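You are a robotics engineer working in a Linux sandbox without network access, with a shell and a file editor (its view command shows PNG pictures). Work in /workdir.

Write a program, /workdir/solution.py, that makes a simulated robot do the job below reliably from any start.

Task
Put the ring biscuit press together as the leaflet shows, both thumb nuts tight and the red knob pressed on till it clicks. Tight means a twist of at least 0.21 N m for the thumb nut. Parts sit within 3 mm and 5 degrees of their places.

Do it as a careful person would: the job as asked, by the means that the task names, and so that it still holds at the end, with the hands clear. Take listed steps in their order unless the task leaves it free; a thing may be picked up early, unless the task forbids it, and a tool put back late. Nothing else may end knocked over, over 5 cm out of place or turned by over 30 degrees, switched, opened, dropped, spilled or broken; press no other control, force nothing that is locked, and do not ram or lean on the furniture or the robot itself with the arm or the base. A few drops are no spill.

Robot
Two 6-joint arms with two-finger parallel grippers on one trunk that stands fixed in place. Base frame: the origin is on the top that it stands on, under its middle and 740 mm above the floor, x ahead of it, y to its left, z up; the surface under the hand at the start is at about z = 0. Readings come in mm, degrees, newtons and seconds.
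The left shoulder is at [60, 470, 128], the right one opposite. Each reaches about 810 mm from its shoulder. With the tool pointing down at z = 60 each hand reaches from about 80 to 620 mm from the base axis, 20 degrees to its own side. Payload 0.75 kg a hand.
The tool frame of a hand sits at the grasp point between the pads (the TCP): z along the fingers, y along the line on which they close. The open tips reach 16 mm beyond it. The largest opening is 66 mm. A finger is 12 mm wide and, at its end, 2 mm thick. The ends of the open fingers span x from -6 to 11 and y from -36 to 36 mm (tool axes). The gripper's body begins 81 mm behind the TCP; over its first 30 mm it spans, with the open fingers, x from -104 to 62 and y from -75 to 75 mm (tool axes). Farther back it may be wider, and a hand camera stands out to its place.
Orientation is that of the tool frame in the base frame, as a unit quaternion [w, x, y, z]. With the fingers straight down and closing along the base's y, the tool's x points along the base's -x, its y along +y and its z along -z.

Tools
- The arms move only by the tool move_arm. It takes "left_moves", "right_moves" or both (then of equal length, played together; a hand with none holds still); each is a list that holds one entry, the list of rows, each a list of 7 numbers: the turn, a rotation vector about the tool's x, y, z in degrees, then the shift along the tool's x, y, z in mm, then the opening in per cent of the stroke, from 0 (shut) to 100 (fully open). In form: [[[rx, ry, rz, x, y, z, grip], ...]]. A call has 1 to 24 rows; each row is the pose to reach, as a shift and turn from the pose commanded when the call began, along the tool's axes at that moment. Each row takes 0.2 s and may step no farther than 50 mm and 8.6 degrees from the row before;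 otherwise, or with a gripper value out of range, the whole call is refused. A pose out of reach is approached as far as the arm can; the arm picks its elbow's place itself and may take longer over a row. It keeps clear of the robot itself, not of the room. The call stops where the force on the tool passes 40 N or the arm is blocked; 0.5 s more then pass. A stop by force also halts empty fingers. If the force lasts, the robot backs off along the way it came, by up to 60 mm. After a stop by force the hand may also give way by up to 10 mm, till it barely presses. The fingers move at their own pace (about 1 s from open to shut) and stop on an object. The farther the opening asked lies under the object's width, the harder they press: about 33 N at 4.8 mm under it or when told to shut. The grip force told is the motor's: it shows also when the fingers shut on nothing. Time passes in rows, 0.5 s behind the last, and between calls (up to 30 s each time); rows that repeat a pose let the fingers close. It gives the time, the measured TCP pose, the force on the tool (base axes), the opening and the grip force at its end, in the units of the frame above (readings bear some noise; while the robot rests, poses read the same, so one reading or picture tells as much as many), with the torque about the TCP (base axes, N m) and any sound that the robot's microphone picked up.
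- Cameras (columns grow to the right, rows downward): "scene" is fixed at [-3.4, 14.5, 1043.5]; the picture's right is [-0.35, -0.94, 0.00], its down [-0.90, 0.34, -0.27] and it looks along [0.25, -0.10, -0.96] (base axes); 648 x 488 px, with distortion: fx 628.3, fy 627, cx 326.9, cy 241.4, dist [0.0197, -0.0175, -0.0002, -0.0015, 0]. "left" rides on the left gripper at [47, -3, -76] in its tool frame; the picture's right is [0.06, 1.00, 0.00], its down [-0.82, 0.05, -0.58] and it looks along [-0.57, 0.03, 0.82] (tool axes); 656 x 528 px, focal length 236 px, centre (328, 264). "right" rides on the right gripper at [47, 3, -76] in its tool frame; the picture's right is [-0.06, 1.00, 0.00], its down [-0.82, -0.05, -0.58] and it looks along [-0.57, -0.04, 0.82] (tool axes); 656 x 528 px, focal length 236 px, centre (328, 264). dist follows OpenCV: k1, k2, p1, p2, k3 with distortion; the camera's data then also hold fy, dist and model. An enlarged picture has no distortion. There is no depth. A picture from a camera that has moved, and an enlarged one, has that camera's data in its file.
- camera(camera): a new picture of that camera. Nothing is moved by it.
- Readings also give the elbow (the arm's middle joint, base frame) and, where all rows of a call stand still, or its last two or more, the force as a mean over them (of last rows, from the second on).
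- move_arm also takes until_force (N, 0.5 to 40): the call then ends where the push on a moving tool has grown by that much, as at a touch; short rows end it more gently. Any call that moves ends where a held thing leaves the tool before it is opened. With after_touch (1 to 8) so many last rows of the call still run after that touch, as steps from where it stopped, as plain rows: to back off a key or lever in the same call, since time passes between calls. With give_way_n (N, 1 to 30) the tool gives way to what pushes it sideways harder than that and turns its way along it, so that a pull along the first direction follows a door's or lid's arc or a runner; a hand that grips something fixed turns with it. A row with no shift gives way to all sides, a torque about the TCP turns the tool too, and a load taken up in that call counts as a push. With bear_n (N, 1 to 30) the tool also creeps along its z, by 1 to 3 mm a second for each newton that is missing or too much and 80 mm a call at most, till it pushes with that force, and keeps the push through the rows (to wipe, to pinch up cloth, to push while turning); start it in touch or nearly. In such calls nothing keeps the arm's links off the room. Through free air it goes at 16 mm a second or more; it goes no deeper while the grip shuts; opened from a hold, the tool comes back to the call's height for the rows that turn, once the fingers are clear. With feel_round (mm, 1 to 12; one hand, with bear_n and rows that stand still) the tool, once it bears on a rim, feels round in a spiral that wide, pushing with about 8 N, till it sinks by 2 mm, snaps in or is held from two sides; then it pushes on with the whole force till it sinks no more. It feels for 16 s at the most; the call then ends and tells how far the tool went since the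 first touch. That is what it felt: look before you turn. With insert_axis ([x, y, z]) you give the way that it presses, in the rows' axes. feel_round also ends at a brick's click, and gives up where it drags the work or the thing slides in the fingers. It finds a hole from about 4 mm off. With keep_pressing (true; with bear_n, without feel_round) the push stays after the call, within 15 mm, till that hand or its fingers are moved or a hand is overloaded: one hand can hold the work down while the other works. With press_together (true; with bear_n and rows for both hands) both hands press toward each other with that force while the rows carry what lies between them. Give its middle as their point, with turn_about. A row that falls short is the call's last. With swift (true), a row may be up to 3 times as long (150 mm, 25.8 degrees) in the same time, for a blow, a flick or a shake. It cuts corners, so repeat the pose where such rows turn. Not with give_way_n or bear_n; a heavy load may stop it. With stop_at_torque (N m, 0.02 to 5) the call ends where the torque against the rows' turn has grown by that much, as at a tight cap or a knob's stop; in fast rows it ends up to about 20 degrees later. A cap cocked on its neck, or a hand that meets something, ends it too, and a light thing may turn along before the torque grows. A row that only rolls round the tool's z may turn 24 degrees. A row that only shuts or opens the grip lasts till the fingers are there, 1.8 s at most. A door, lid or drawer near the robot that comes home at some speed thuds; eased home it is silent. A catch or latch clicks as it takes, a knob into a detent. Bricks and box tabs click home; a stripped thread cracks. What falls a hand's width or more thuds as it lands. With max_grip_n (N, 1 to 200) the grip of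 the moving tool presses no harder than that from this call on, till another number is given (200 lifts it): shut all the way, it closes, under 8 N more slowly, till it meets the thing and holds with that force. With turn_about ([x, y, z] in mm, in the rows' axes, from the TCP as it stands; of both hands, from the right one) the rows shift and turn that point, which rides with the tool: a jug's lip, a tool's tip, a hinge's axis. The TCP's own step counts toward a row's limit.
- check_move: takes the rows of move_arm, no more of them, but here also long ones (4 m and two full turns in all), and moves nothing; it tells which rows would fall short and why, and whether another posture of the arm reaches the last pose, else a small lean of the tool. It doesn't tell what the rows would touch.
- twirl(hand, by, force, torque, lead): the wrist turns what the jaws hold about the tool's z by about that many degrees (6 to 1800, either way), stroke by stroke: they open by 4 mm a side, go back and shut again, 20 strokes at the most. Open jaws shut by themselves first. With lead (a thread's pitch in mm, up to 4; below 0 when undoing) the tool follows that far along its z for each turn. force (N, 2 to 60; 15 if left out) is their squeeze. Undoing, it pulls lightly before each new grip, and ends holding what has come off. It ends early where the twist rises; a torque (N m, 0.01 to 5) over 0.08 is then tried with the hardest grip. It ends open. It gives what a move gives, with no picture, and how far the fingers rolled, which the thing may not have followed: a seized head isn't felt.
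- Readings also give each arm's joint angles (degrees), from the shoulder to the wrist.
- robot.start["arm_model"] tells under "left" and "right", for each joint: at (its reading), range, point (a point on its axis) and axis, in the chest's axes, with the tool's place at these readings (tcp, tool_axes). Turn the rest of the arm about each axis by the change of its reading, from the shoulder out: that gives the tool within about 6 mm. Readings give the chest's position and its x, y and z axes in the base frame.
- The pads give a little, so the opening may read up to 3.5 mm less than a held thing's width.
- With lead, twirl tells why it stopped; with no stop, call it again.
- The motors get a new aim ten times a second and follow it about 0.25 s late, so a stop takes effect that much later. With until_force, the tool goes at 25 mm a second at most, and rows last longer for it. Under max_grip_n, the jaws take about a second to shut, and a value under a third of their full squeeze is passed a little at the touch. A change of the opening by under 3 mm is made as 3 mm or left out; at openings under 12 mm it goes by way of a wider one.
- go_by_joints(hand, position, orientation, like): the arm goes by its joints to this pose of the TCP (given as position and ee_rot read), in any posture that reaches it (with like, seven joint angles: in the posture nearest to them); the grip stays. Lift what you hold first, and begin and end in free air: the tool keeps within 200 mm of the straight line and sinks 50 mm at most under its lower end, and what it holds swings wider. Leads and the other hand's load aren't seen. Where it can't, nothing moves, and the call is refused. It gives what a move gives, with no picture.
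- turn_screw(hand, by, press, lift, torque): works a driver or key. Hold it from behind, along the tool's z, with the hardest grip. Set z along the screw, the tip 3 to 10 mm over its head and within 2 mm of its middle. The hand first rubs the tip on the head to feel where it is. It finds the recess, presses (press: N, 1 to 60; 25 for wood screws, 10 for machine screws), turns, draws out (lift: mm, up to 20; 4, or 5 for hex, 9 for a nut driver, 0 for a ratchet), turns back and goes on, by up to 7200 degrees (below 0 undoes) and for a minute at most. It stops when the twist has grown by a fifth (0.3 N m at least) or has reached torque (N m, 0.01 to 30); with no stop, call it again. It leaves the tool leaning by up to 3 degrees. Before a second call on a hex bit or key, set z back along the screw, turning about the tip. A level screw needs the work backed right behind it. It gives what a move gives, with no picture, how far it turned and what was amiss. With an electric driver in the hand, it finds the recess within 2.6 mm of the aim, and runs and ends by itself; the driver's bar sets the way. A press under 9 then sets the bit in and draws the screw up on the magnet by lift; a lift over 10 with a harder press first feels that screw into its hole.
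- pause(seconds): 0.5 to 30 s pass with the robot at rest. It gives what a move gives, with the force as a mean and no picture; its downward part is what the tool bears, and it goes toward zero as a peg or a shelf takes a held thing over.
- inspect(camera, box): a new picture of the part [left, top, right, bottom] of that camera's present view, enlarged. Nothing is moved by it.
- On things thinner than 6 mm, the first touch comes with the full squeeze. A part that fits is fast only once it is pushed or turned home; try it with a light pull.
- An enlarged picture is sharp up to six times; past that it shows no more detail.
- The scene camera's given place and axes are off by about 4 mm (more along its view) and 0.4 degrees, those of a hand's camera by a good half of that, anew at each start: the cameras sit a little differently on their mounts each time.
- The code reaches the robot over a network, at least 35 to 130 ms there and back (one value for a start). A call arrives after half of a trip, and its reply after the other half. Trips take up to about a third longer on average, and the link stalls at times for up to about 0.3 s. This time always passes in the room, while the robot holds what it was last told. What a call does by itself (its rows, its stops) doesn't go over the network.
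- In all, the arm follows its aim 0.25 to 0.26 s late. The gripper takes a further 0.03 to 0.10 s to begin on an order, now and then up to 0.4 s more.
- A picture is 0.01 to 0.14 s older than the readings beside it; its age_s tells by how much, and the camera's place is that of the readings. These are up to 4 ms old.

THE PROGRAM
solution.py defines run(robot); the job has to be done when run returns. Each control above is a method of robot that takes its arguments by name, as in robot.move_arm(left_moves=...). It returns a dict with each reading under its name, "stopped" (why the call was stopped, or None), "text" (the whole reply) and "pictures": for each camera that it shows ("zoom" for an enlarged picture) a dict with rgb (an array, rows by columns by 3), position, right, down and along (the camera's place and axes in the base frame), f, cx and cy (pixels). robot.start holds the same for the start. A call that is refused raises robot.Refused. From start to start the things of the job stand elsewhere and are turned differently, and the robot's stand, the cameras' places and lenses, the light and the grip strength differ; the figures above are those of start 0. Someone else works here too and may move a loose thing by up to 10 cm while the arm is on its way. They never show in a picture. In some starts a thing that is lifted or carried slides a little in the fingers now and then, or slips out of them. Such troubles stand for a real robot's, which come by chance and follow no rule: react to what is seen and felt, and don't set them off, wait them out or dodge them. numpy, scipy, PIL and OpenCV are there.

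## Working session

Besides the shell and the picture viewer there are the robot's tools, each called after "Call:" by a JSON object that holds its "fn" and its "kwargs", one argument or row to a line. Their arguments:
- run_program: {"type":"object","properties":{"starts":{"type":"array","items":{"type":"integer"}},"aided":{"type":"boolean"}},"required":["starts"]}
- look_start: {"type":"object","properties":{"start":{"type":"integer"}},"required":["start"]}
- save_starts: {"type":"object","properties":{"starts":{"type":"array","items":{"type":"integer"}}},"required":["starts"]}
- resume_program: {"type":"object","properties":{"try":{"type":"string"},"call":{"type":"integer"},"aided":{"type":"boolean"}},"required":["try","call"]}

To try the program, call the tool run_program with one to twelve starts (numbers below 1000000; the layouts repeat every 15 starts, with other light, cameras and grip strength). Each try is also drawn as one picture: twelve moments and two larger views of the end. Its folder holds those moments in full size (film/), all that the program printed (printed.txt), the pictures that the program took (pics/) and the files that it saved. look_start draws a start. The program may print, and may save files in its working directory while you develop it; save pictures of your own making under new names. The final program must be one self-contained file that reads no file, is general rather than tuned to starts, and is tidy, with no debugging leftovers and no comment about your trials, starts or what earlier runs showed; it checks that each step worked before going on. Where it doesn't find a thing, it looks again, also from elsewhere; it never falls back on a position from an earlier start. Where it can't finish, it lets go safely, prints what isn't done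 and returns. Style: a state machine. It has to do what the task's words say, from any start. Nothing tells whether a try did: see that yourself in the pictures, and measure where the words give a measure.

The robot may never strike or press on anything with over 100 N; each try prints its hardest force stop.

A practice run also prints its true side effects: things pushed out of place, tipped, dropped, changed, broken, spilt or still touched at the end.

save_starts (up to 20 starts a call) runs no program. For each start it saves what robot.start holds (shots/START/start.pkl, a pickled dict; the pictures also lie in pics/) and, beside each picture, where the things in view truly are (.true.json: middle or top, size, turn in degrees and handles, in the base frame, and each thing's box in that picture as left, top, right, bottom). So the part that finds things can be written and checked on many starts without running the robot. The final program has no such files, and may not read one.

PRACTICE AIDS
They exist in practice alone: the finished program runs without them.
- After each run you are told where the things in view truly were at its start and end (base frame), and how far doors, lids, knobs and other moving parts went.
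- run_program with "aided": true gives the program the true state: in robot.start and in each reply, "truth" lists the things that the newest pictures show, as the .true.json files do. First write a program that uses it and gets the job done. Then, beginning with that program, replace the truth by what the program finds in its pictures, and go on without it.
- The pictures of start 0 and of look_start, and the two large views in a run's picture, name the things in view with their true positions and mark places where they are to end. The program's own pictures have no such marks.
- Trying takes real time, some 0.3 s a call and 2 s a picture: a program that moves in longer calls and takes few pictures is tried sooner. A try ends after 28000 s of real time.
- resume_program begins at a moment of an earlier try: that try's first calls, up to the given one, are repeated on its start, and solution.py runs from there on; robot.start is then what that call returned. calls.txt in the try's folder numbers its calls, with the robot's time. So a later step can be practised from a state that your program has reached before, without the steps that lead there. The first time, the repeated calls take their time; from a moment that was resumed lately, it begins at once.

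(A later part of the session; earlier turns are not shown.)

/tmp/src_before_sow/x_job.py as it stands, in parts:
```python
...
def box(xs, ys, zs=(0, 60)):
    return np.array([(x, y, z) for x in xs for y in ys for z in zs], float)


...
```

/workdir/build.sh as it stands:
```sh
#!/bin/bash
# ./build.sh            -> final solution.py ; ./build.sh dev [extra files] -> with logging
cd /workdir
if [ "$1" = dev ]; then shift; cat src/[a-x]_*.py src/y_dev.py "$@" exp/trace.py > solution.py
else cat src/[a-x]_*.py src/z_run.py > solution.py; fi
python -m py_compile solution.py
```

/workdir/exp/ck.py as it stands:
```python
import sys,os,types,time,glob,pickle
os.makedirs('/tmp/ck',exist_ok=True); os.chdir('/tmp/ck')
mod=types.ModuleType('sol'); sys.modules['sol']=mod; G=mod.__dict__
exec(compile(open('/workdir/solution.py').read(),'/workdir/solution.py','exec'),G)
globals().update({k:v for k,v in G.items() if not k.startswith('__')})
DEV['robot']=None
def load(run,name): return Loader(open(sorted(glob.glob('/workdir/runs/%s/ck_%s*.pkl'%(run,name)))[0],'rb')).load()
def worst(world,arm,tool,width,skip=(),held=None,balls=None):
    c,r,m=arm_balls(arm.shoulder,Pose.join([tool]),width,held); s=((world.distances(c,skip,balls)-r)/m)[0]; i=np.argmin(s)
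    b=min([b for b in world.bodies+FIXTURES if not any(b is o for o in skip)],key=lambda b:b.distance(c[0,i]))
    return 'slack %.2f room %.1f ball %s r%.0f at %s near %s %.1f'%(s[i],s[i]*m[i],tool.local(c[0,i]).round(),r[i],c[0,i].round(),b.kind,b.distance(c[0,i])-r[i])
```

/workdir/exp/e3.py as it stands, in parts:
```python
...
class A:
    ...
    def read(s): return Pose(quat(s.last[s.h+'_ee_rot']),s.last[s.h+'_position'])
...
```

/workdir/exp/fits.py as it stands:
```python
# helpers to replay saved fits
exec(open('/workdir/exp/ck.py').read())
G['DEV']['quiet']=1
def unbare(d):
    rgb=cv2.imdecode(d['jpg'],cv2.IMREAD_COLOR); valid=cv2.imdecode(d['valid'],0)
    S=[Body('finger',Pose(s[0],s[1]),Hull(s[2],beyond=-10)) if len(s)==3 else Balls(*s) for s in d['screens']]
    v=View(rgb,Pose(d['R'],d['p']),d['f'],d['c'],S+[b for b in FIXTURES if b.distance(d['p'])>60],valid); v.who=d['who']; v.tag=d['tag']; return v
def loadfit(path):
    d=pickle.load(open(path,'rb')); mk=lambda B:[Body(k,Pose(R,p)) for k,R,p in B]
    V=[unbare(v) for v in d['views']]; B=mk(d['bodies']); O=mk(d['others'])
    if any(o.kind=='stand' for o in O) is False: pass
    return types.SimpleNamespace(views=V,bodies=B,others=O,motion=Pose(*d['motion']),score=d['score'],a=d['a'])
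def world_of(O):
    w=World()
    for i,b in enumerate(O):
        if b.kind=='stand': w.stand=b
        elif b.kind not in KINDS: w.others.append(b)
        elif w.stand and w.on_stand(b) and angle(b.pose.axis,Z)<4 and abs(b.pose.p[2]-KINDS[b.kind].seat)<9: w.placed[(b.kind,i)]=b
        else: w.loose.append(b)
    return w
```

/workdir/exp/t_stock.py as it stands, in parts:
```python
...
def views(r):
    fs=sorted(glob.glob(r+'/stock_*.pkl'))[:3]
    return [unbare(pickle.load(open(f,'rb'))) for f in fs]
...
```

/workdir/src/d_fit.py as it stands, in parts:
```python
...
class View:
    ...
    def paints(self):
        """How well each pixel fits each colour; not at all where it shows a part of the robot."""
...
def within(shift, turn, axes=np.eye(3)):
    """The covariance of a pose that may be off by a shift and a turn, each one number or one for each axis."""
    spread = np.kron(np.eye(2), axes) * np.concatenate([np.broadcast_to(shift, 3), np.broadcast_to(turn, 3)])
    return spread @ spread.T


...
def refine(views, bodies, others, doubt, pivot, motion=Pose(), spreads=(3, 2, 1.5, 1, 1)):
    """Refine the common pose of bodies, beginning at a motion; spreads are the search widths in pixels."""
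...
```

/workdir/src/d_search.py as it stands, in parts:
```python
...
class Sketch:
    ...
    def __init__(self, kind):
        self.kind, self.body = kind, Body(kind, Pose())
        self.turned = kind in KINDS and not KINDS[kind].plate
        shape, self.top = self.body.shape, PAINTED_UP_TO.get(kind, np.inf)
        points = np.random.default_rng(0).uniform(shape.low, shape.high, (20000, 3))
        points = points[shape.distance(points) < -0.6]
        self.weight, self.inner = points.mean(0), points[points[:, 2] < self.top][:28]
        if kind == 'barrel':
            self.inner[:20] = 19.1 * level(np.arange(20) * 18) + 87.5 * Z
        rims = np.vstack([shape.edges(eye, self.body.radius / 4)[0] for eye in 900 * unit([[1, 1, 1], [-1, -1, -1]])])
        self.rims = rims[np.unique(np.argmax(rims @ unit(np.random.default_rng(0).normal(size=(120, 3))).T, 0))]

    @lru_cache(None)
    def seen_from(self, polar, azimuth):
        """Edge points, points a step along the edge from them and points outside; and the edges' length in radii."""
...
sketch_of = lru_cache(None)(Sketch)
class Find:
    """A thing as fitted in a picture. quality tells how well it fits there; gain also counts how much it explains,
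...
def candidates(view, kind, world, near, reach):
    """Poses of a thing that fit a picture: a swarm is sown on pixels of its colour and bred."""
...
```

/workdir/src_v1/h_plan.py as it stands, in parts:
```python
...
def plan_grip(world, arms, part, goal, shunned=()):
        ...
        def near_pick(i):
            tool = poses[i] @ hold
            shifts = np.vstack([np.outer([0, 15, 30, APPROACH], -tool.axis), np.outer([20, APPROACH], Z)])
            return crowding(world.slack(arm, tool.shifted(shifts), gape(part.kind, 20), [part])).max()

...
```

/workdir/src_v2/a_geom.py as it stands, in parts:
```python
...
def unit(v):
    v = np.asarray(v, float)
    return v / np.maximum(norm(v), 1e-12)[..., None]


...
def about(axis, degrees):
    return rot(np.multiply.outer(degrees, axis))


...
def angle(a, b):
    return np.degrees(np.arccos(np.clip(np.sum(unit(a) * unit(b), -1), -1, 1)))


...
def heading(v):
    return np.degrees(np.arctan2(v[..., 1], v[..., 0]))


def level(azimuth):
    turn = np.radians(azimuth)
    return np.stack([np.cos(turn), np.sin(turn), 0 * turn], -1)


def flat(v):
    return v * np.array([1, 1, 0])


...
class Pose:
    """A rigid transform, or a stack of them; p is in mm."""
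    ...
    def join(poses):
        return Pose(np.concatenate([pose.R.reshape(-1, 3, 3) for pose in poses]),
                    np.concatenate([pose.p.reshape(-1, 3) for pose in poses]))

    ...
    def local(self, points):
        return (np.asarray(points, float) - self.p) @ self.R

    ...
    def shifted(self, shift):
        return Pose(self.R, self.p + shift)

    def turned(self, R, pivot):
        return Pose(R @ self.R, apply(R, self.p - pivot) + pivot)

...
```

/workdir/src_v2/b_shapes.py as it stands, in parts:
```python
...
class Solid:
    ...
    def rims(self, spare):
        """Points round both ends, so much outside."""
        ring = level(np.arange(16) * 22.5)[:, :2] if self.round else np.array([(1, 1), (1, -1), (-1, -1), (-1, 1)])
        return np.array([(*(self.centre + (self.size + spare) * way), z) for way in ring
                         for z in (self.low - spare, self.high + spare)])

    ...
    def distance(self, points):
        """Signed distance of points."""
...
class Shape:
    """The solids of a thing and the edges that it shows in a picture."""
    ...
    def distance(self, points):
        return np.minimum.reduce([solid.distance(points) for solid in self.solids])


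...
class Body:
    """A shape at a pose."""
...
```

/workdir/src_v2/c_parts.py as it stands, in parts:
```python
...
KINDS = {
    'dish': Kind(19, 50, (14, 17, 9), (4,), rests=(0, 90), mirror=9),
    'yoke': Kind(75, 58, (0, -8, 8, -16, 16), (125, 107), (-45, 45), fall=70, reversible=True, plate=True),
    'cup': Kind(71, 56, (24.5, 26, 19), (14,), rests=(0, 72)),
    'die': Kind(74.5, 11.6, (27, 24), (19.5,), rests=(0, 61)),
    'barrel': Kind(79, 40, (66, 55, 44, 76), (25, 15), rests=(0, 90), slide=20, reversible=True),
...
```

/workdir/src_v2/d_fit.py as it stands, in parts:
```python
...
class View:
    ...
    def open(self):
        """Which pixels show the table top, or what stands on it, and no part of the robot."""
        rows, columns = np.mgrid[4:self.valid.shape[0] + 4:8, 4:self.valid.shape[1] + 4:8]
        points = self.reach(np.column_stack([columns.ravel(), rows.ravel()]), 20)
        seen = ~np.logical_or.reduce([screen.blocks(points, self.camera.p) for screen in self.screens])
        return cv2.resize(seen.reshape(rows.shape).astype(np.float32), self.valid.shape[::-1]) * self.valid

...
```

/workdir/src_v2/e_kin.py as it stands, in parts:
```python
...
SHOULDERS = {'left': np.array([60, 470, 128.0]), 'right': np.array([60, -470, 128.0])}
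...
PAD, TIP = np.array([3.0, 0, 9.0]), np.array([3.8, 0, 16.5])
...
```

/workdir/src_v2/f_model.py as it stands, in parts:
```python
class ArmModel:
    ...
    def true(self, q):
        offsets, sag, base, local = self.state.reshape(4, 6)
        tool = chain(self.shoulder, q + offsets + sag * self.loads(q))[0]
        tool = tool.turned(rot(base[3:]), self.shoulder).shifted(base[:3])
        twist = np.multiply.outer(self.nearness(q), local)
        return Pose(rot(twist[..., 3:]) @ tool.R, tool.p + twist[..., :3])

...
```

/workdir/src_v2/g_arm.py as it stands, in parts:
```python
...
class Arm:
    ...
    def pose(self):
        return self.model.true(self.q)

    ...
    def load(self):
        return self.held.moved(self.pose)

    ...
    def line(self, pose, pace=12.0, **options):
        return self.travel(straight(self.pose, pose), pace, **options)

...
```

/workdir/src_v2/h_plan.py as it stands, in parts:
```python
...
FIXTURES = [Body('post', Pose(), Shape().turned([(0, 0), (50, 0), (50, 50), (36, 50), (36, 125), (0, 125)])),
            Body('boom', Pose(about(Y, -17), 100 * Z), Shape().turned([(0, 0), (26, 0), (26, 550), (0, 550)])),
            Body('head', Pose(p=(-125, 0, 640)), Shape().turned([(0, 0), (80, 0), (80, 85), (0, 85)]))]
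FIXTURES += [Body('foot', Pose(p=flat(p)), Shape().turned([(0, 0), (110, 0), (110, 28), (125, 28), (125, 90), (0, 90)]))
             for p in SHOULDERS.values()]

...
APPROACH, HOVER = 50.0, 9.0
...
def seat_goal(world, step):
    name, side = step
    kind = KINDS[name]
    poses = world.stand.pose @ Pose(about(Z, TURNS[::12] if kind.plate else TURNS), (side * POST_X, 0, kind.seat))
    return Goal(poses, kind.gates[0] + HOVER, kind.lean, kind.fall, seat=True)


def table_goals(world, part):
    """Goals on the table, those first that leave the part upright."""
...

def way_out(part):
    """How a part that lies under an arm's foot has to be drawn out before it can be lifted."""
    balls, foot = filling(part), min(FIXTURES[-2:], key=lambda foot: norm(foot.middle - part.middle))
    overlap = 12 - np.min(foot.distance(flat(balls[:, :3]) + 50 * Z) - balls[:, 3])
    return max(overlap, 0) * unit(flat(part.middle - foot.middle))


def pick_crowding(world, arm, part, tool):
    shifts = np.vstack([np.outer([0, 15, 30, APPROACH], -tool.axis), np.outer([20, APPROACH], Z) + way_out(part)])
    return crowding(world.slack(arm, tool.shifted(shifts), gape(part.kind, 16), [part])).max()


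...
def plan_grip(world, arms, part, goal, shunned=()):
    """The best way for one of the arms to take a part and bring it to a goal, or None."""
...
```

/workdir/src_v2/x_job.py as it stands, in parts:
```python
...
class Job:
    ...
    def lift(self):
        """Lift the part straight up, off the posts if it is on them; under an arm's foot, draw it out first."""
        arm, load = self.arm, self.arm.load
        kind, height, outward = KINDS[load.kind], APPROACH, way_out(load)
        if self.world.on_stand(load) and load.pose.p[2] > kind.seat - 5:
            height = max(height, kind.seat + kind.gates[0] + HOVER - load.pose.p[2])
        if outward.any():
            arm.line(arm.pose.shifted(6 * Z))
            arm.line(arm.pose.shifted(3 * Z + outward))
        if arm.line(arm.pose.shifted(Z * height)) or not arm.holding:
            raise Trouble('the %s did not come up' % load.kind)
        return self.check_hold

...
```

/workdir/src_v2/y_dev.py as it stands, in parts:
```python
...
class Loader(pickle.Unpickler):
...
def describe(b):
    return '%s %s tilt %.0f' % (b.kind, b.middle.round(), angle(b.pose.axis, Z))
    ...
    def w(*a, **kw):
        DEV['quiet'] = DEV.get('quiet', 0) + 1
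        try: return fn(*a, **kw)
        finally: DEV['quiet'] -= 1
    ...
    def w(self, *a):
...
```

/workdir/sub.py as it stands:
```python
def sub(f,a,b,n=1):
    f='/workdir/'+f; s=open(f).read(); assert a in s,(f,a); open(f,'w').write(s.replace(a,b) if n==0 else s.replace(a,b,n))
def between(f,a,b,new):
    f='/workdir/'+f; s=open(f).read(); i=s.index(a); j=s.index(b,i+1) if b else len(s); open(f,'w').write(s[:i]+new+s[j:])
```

```bash
cd /workdir; export OMP_NUM_THREADS=1 OPENBLAS_NUM_THREADS=1
cat exp/mkworlds.py; python3 - <<'E'
import json,glob,numpy as np
S={'press stand':'ST','catch dish':'dish','wide yoke':'yoke','die cup':'cup','ring die':'die','dough barrel':'bar','plunger':'plu','spacer sleeve':'slv','narrow bridge':'bri','thumb nut':'nut','palm knob':'knob','draining board':'DB','peg board':'PB','press leaflet':'LF'}
for n in range(15):
    T=[]
    for f in glob.glob(f'shots/{n}/pics/*.true.json'):
        for t in json.load(open(f))['things']:
            if t['name'] in S and not any(t['centre']==u['centre'] for u in T): T.append(t)
    T.sort(key=lambda t:S[t['name']])
    print(n,' '.join('%s(%.0f,%.0f y%.0f%s)'%(S[t['name']],*t['centre'][:2],t['yaw'],' T%.0f'%t['tilt'] if t.get('tilt',0)>3 else '') for t in T))
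E
```

```text
import sys; sys.path.insert(0,'/workdir/exp')
from ck import *
import json
for n in range(15):
    T=[]
    for d in glob.glob('/workdir/runs/01[78]_start%d'%(n+15)):
        if os.path.exists(d+'/truth.pkl'):
            T=[t for k,v in pickle.load(open(d+'/truth.pkl','rb')).items() if k for t in v]
    for c in('scene','left','right'):
        T+=[t for t in json.load(open(f'/workdir/shots/{n}/pics/000_{c}.true.json'))['things'] if t['name'] in NAMES]
    U=[]
    for t in T:
        if not any(NAMES[u['name']]==NAMES[t['name']] and norm(np.subtract(u['centre'],t['centre']))<15 for u in U): U.append(t)
    det=[Body(k,Pose(R,p)) for k,R,p in pickle.load(open(f'/workdir/worlds_det/{n}.pkl','rb'))] if os.path.exists(f'/workdir/worlds_det/{n}.pkl') else []
    B=[truth_body(t) for t in U]; notes=[]
    for b,t in zip(B,U):
        tl=t.get('tilt',0)
        if b.kind not in KINDS or tl<2: continue
        rev=KINDS[b.kind].reversible
        m=[d for d in det if d.kind==b.kind and norm(flat(d.middle-t['centre']))<27 and (abs(angle(d.pose.axis,Z)-tl)<12 or rev and abs(180-angle(d.pose.axis,Z)-tl)<12)]
        if m: R=m[0].pose.R
        elif tl>170: R=about(Y,tl)
        else:
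            opts=[about(Z,a)@about(Y,tl)@about(Z,-a)@b.pose.R for a in TURNS]
            def pen(R):
                c=b.at(Pose(R,t['centre']-R@b.centre)); pts=c.pose(sketch_of(b.kind).rims)
                ds=[o.distance(pts).min() for o in B if o is not b]
                return sum(max(-d,0) for d in ds)+(0.3*min(abs(o.distance(pts).min()) for o in B if o.kind=='leaflet') if 30<tl<60 and any(o.kind=='leaflet' for o in B) and b.kind in('barrel','plunger') else 0)
            R=min(opts,key=pen); notes.append('guess %s %d'%(b.kind,tl))
        b.pose=Pose(R,t['centre']-R@b.centre)
    miss=[k for k,c in STOCK if sum(b.kind==k for b in B)!=c]
    print(n,notes,'missing',miss,[ (b.kind,t['tilt']) for b,t in zip(B,U) if t.get('tilt',0)>3])
    pickle.dump([(b.kind,b.pose.R,b.pose.p) for b in B],open(f'/workdir/worlds/{n}.pkl','wb'))
0 DB(295,-288 y-88) LF(577,-30 y-90) PB(290,191 y-89) ST(353,-17 y-3) bar(403,-260 y73) bri(300,206 y-89) cup(235,-301 y-88) die(238,-371 y-88) dish(232,-221 y-88) knob(391,-370 y-174) nut(431,219 y-6) nut(395,108 y163) plu(371,-97 y-6 T84) slv(364,267 y-89) slv(365,207 y-89) yoke(213,261 y-80)
1 DB(247,-276 y-87) PB(257,220 y-90) ST(257,-44 y-89) bar(345,-284 y-178) bri(249,224 y-88) cup(188,-290 y-87) die(191,-360 y-87) dish(161,-202 y75) knob(270,-358 y-132) nut(381,197 y-101) nut(373,96 y105) plu(420,-185 y88 T56) slv(332,295 y-90) slv(332,235 y-90) yoke(135,232 y104 T8)
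2 DB(257,-230 y-90) LF(527,20 y-90) PB(257,270 y-90) ST(310,-1 y-42) bar(353,-146 y155) bri(267,285 y-90) cup(197,-240 y-90) die(197,-310 y-90) dish(64,-160 y71) knob(432,-234 y93 T180) nut(275,167 y23) nut(362,170 y-30) plu(293,-246 y-61) slv(332,345 y-90) slv(332,285 y-90) yoke(180,209 y92)
3 DB(257,-230 y-90) LF(532,29 y-90) PB(240,266 y-97) ST(312,37 y177) bar(420,-242 y92 T90) bri(252,279 y-97) cup(197,-240 y-90) die(197,-310 y-90) dish(197,-160 y-90) knob(391,-172 y-177 T66) nut(386,201 y-23) nut(361,265 y-31 T11) plu(307,-174 y71) slv(324,331 y-97) slv(317,271 y-97) yoke(136,306 y28)
4 DB(249,-287 y-93) PB(257,251 y-88) ST(257,-30 y-90) bar(279,-469 y174 T88) bri(266,266 y-88) cup(188,-293 y-93) die(184,-363 y-93) dish(193,-214 y-93) knob(370,-373 y39 T19) nut(375,244 y168 T46) nut(305,133 y147 T38) plu(350,-282 y137) slv(328,329 y-88) slv(331,269 y-88) yoke(152,244 y-55)
5 DB(307,-180 y-90) LF(581,89 y-89) PB(303,328 y-101) ST(307,62 y-89) bar(324,-109 y140) bri(247,238 y172) cup(247,-190 y-90) die(247,-260 y-90) dish(153,-106 y97) knob(457,-177 y-97 T98) nut(375,278 y79) nut(353,227 y79) plu(310,-203 y23) slv(391,387 y-101) slv(379,329 y-101) yoke(285,370 y53)
6 DB(307,-180 y-90) LF(576,48 y-89) PB(307,320 y-90) ST(307,70 y-90) bar(398,-101 y-63) bri(267,444 y70 T5) cup(247,-190 y-90) die(233,-316 y4) dish(247,-110 y-90) knob(337,-180 y90) nut(245,335 y81) nut(375,230 y90) plu(410,-193 y-171) slv(382,395 y-90) slv(382,335 y-90) yoke(199,231 y164 T5)
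7 DB(307,-230 y-90) LF(581,15 y-90) PB(310,275 y-91) ST(313,26 y-89) bar(408,-226 y-72) bri(305,283 y-92) cup(247,-240 y-90) die(112,-151 y-178) dish(247,-160 y-90) knob(325,-193 y64) nut(221,177 y132) nut(301,173 y-21) plu(272,-338 y-147) slv(387,348 y-91) slv(386,288 y-91) yoke(207,344 y-60)
8 DB(357,-230 y-90) LF(628,59 y-90) PB(354,278 y-91) ST(394,24 y-85) bar(404,-147 y3) bri(237,264 y8 T5) cup(297,-240 y-90) die(297,-310 y-90) dish(297,-160 y-90) knob(436,-218 y-30) nut(249,184 y60) nut(474,196 y-49 T37) plu(560,-286 y-89 T96) slv(430,352 y-91) slv(429,292 y-91) yoke(242,372 y144 T5)
9 DB(352,-233 y-88) LF(631,22 y-89) PB(357,270 y-90) ST(395,12 y-109) bar(509,-221 y77 T90) bri(367,285 y-90) cup(293,-245 y-88) die(296,-315 y-88) dish(290,-166 y-88) knob(363,-312 y9) nut(342,162 y126) nut(475,223 y173 T44) plu(362,-171 y177) slv(432,345 y-90) slv(432,285 y-90) yoke(252,346 y44)
10 DB(301,-181 y-91) LF(579,84 y-89) PB(280,336 y-93) ST(317,51 y-91) bar(323,-131 y139) bri(290,350 y-93) cup(241,-189 y-91) die(238,-298 y179 T21) dish(243,-109 y-91) knob(429,-63 y-25) nut(271,238 y-41) nut(398,226 y-91 T90) plu(507,-201 y80 T96) slv(359,406 y-93) slv(355,346 y-93) yoke(213,355 y-93)
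11 DB(257,-230 y-90) LF(527,20 y-90) PB(257,270 y-90) ST(261,42 y-85) bar(354,-197 y10) bri(269,386 y-91 T5) cup(197,-240 y-90) die(185,-351 y-49 T19) dish(197,-160 y-90) knob(267,-321 y124) nut(376,191 y104 T41) nut(377,361 y-130 T10) plu(315,-136 y20) slv(332,345 y-90) slv(332,285 y-90) yoke(159,249 y-124)
12 DB(255,-229 y-90) LF(527,20 y-90) PB(257,270 y-90) ST(266,14 y-89) bar(298,-125 y-35) bri(267,285 y-90) cup(196,-240 y-90) die(196,-310 y-90) dish(195,-160 y-90) knob(266,-306 y-3) nut(225,174 y-139) nut(374,178 y-22 T50) plu(363,-270 y149) slv(332,345 y-90) slv(332,285 y-90) yoke(136,285 y111 T7)
13 DB(307,-180 y-90) LF(578,71 y-90) PB(303,321 y-91) ST(358,72 y162) bar(465,-71 y-149 T52) bri(322,308 y-87) cup(247,-190 y-90) die(240,-315 y45) dish(153,-101 y39) knob(411,-284 y70) nut(233,223 y51) nut(406,280 y46) plu(408,-180 y-108) slv(379,394 y-91) slv(378,334 y-91) yoke(239,416 y-81)
14 DB(307,-230 y-90) LF(577,20 y-90) PB(292,258 y-95) ST(307,20 y-90) bar(361,-123 y-44) bri(303,272 y-95) cup(247,-240 y-90) die(244,-367 y-158) dish(247,-160 y-90) knob(456,-230 y37 T98) nut(378,206 y103) nut(430,152 y141) plu(408,-326 y51) slv(372,327 y-95) slv(368,267 y-95) yoke(224,318 y93)
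```

```bash
cd /workdir; export OMP_NUM_THREADS=1 OPENBLAS_NUM_THREADS=1; ./build.sh dev; cat > exp/t_y2.py <<'E'
exec(open('/workdir/exp/t_stock.py').read().split("if __name__")[0])
run='031_start99'; j=load(run,'021'); w=j.world; V=views('/workdir/runs/'+run)
w.loose=[b for b in w.loose if b.kind in('knob','cup')]
for v in V:
    for b in candidates(v,'yoke',w,None,np.inf):
        f=Find(v,b,w,refine([v],[b],w.bodies,within((4,4,3),5),b.middle,spreads=(2.5,1.5,1)))
        print(v.who,describe(b),'yaw %.0f'%heading(b.pose.R[:,0]),'->',describe(f.body),'q %.2f g %.1f'%(f.quality,f.gain))
v=V[1]; cv2.imwrite('/workdir/view/p.png',np.hstack([v.rgb[:,:,::-1],np.dstack([v.paints['white']]*3)])[:520])
print(v.rgb[200,520],v.rgb[140,680])
E
python3 exp/t_y2.py
```

```text
scene yoke [ 339. -517.    7.] tilt 2 yaw 102 -> yoke [ 339. -517.    7.] tilt 3 q 0.20 g -0.7
scene yoke [ 379. -466.    5.] tilt 1 yaw 5 -> yoke [ 380. -466.    6.] tilt 2 q 0.15 g -1.1
scene yoke [ 722. -258.    8.] tilt 2 yaw -31 -> yoke [ 722. -258.    8.] tilt 2 q 0.00 g 0.0
scene yoke [ 437. -524.    5.] tilt 0 yaw -101 -> yoke [ 437. -524.    5.] tilt 1 q 0.15 g -1.1
scene yoke [ 417. -461.    6.] tilt 1 yaw -178 -> yoke [ 418. -461.    6.] tilt 1 q 0.15 g -1.2
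scene yoke [ 398. -582.    6.] tilt 1 yaw 138 -> yoke [ 398. -582.    6.] tilt 2 q 0.16 g -1.0
scene yoke [ 565. -213.    6.] tilt 1 yaw -167 -> yoke [ 565. -212.    5.] tilt 2 q 0.09 g -1.2
left yoke [256. 350.  12.] tilt 1 yaw 44 -> yoke [256. 350.  12.] tilt 1 q 0.84 g 2.6
left yoke [ 436. -542.    8.] tilt 5 yaw -75 -> yoke [ 436. -543.    8.] tilt 5 q 0.30 g 0.1
left yoke [ 355. -501.    9.] tilt 3 yaw 129 -> yoke [ 355. -501.    8.] tilt 3 q 0.28 g -0.0
left yoke [ 296. -233.   14.] tilt 1 yaw 95 -> yoke [ 295. -233.   15.] tilt 1 q 0.31 g 0.2
left yoke [ 405. -586.    5.] tilt 0 yaw -32 -> yoke [ 405. -585.    4.] tilt 1 q 0.30 g 0.1
left yoke [ 759. -453.    5.] tilt 0 yaw 126 -> yoke [ 761. -452.    5.] tilt 1 q 0.00 g 0.0
left yoke [ 335. -205.   13.] tilt 1 yaw 140 -> yoke [ 336. -205.   14.] tilt 2 q 0.28 g 0.0
right yoke [254. 372.   6.] tilt 1 yaw -138 -> yoke [254. 372.   6.] tilt 2 q 0.77 g 3.1
right yoke [256. 337.  21.] tilt 7 yaw 57 -> yoke [256. 336.  20.] tilt 7 q 0.50 g 0.3
right yoke [266. 274.  43.] tilt 30 yaw 136 -> yoke [266. 275.  44.] tilt 29 q 0.57 g 0.2
right yoke [229. 273.  32.] tilt 20 yaw 104 -> yoke [229. 273.  31.] tilt 20 q 0.38 g -0.5
right yoke [669. 388.   8.] tilt 2 yaw 58 -> yoke [669. 388.   8.] tilt 2 q 0.00 g 0.0
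right yoke [300. 291.  46.] tilt 25 yaw 112 -> yoke [300. 292.  46.] tilt 24 q 0.39 g -0.5
right yoke [263. 305.  36.] tilt 17 yaw 74 -> yoke [264. 305.  36.] tilt 17 q 0.33 g -0.7
[110  85  59] [247 246 255]
```

View /workdir/view/p.png

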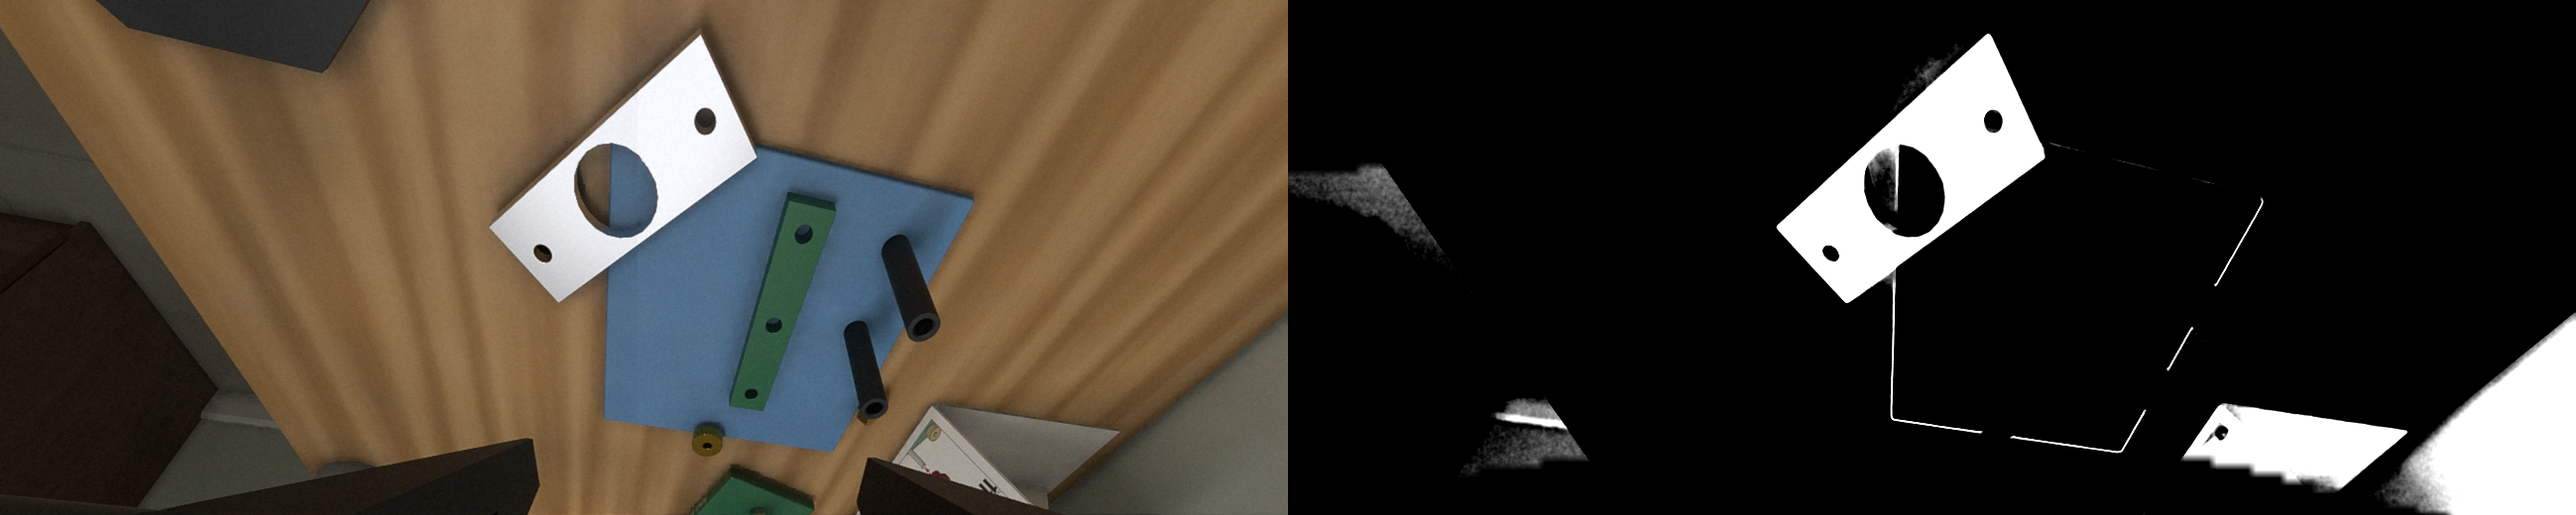

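```bash
cd /workdir; export OMP_NUM_THREADS=1 OPENBLAS_NUM_THREADS=1; python3 - <<'E'
from sub import *
sub('src/d_search.py','''        self.rims = rims[np.unique(np.argmax(rims @ unit(np.random.default_rng(0).normal(size=(120, 3))).T, 0))]
''','''        self.rims = rims[np.unique(np.argmax(rims @ unit(np.random.default_rng(0).normal(size=(120, 3))).T, 0))]
        if kind in KINDS and KINDS[kind].plate:
            self.rims = box(np.linspace(shape.low[0], shape.high[0], 11), *zip(shape.low[1:], shape.high[1:]))
''')
sub('src/h_plan.py','''FIXTURES += [Body('foot', Pose(p=flat(p)), Shape().turned([(0, 0), (110, 0), (110, 28), (125, 28), (125, 90), (0, 90)]))
             for p in SHOULDERS.values()]''','''FIXTURES += [Body('foot', Pose(p=flat(p)), Shape().turned([(0, 0), (112, 0), (112, 88), (0, 88)]))
             for p in SHOULDERS.values()]''')
between('src/h_plan.py','def way_out(','def pick_crowding','')
sub('src/h_plan.py','np.outer([20, APPROACH], Z) + way_out(part)])','np.outer([20, APPROACH], Z)])')
f='src/x_job.py'
sub(f,'''off the posts if it is on them; under an arm's foot, draw it out first."""''','''off the posts if it is on them."""''')
sub(f,'kind, height, outward = KINDS[load.kind], APPROACH, way_out(load)','kind, height = KINDS[load.kind], APPROACH')
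sub(f,'''        if outward.any():
            arm.line(arm.pose.shifted(6 * Z))
            arm.line(arm.pose.shifted(3 * Z + outward))
''','')
E
./build.sh dev; python3 exp/t_y2.py | grep -v "g -\|g 0"; cat > exp/t_y3.py <<'E'
exec(open('/workdir/exp/ck.py').read())
j=load('031_start93','045'); w=j.world; y=[b for b in w.loose if b.kind=='yoke'][0]; goal=seat_goal(w,('yoke',0))
g=plan_grip(w,j.rig.arms,y,goal); print('as found',g and g.cost)
w.loose=[y]; w.others=[b for b in w.others if b.kind=='leaflet']
for kind in ('yoke',):
  for holds in ((0,-8,8,-16,16),(0,-8,8,-16,16,-30,30,-45,45)):
    KINDS[kind].holds=holds
    for turn in (0,30,60):
        out=[]
        for r in (180,170,160,150,140):
            y.pose=Pose(about(Z,-50+90+turn),flat(SHOULDERS['left'])+r*level(-50))
            if FIXTURES[-2].distance(y.pose(sketch_of(kind).rims)).min()<-3: break
            g=plan_grip(w,j.rig.arms,y,goal); a=plan_grip(w,j.rig.arms,y,next(table_goals(w,y)))
            out.append('%d: %s/%s'%(r,g and '%.1f'%g.cost,a and '%.1f at %.0f lean %.0f'%(a.cost,a.in_hand.local(PAD)[0],angle(a.pick.axis,-Z))))
        print(len(holds),turn,out,flush=True)
E
python3 exp/t_y3.py
```

```text
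left yoke [256. 351.  13.] tilt 0 yaw 43 -> yoke [256. 350.  12.] tilt 1 q 0.83 g 2.6
right yoke [255. 356.  13.] tilt 2 yaw 41 -> yoke [254. 355.  12.] tilt 1 q 0.75 g 1.3
[110  85  59] [247 246 255]
as found 10.69117006286663
5 0 ['180: 7.9/2.2 at 8 lean 45', '170: 11.5/5.3 at 16 lean 45', '160: None/None', '150: None/None', '140: None/None']
5 30 ['180: 5.4/0.3 at -0 lean 22', '170: 6.1/0.5 at -0 lean 22', '160: 7.2/0.9 at 0 lean 37']
5 60 []
9 0 ['180: 7.9/2.2 at 8 lean 45', '170: 10.4/5.3 at 16 lean 45', '160: 14.2/12.0 at 45 lean 45', '150: None/None', '140: None/None']
9 30 ['180: 5.4/0.3 at -0 lean 22', '170: 6.1/0.5 at -0 lean 22', '160: 7.2/0.9 at 0 lean 37']
9 60 []
```

```bash
cd /workdir; ls; ls src exp; wc -l src/*.py; cat build.sh
```

```text
__pycache__
build.sh
exp
lg.sh
mont.py
pics
runs
shots
solution.py
src
src_v1
src_v2
start0
sub.py
view
worlds
worlds2
worlds_det
exp:
aided.py
base.py
ck.py
col.py
collect.py
d1.py
det.py
det2.sh
dims.py
drop.py
e1.py
e2.py
e3.py
e3b.py
e4.py
e5.py
e_foot.py
early.py
feat.py
feat2.py
fits.py
flip.pkl
kp.py
kp2.py
mkworlds.py
mock.py
monitor.sh
off.py
off_old.py
replay_model.py
res.py
short.py
sv.py
t1.py
t2.py
t3.py
t_c2.py
t_cand.py
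t_cup.py
t_dish.py
t_dish2.py
t_flip2.py
t_foot.py
t_foot2.py
t_judge.py
t_judge2.py
t_lag.py
t_leaf.py
t_load.py
t_mem.py
t_mount.py
t_mount2.py
t_mount3.py
t_mount4.py
t_nut2.py
t_nut3.py
t_nut4.py
t_nut5.py
t_nut6.py
t_nutflip.py
t_plain.py
t_plan71.py
t_raw.py
t_stock.py
t_swing.py
t_y2.py
t_y3.py
t_yoke.py
trace.py
wall.py

src:
a_geom.py
b_shapes.py
c_parts.py
d_fit.py
d_search.py
e_kin.py
f_model.py
g_arm.py
h_plan.py
i_rig.py
x_job.py
y_dev.py
z_run.py
   140 src/a_geom.py
   211 src/b_shapes.py
    66 src/c_parts.py
   276 src/d_fit.py
   272 src/d_search.py
    79 src/e_kin.py
    75 src/f_model.py
   149 src/g_arm.py
   422 src/h_plan.py
   116 src/i_rig.py
   643 src/x_job.py
   139 src/y_dev.py
     2 src/z_run.py
  2590 total
#!/bin/bash
# ./build.sh            -> final solution.py ; ./build.sh dev [extra files] -> with logging
cd /workdir
if [ "$1" = dev ]; then shift; cat src/[a-x]_*.py src/y_dev.py "$@" exp/trace.py > solution.py
else cat src/[a-x]_*.py src/z_run.py > solution.py; fi
python -m py_compile solution.py
23:30 run 029 (12 starts at once, final build): 76,77,78,87 ok; 7 "simulator could not run", 83 cut off in first survey (cause unknown; peak RSS was 419 MB each). Cut memory to 312 MB (in_bands, int16 tone); src_v2 = before that. exp/t_mem.py, exp/monitor.sh
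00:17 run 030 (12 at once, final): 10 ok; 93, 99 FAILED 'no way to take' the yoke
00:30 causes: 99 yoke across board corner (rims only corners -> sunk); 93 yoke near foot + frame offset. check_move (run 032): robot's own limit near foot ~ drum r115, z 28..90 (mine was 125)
```

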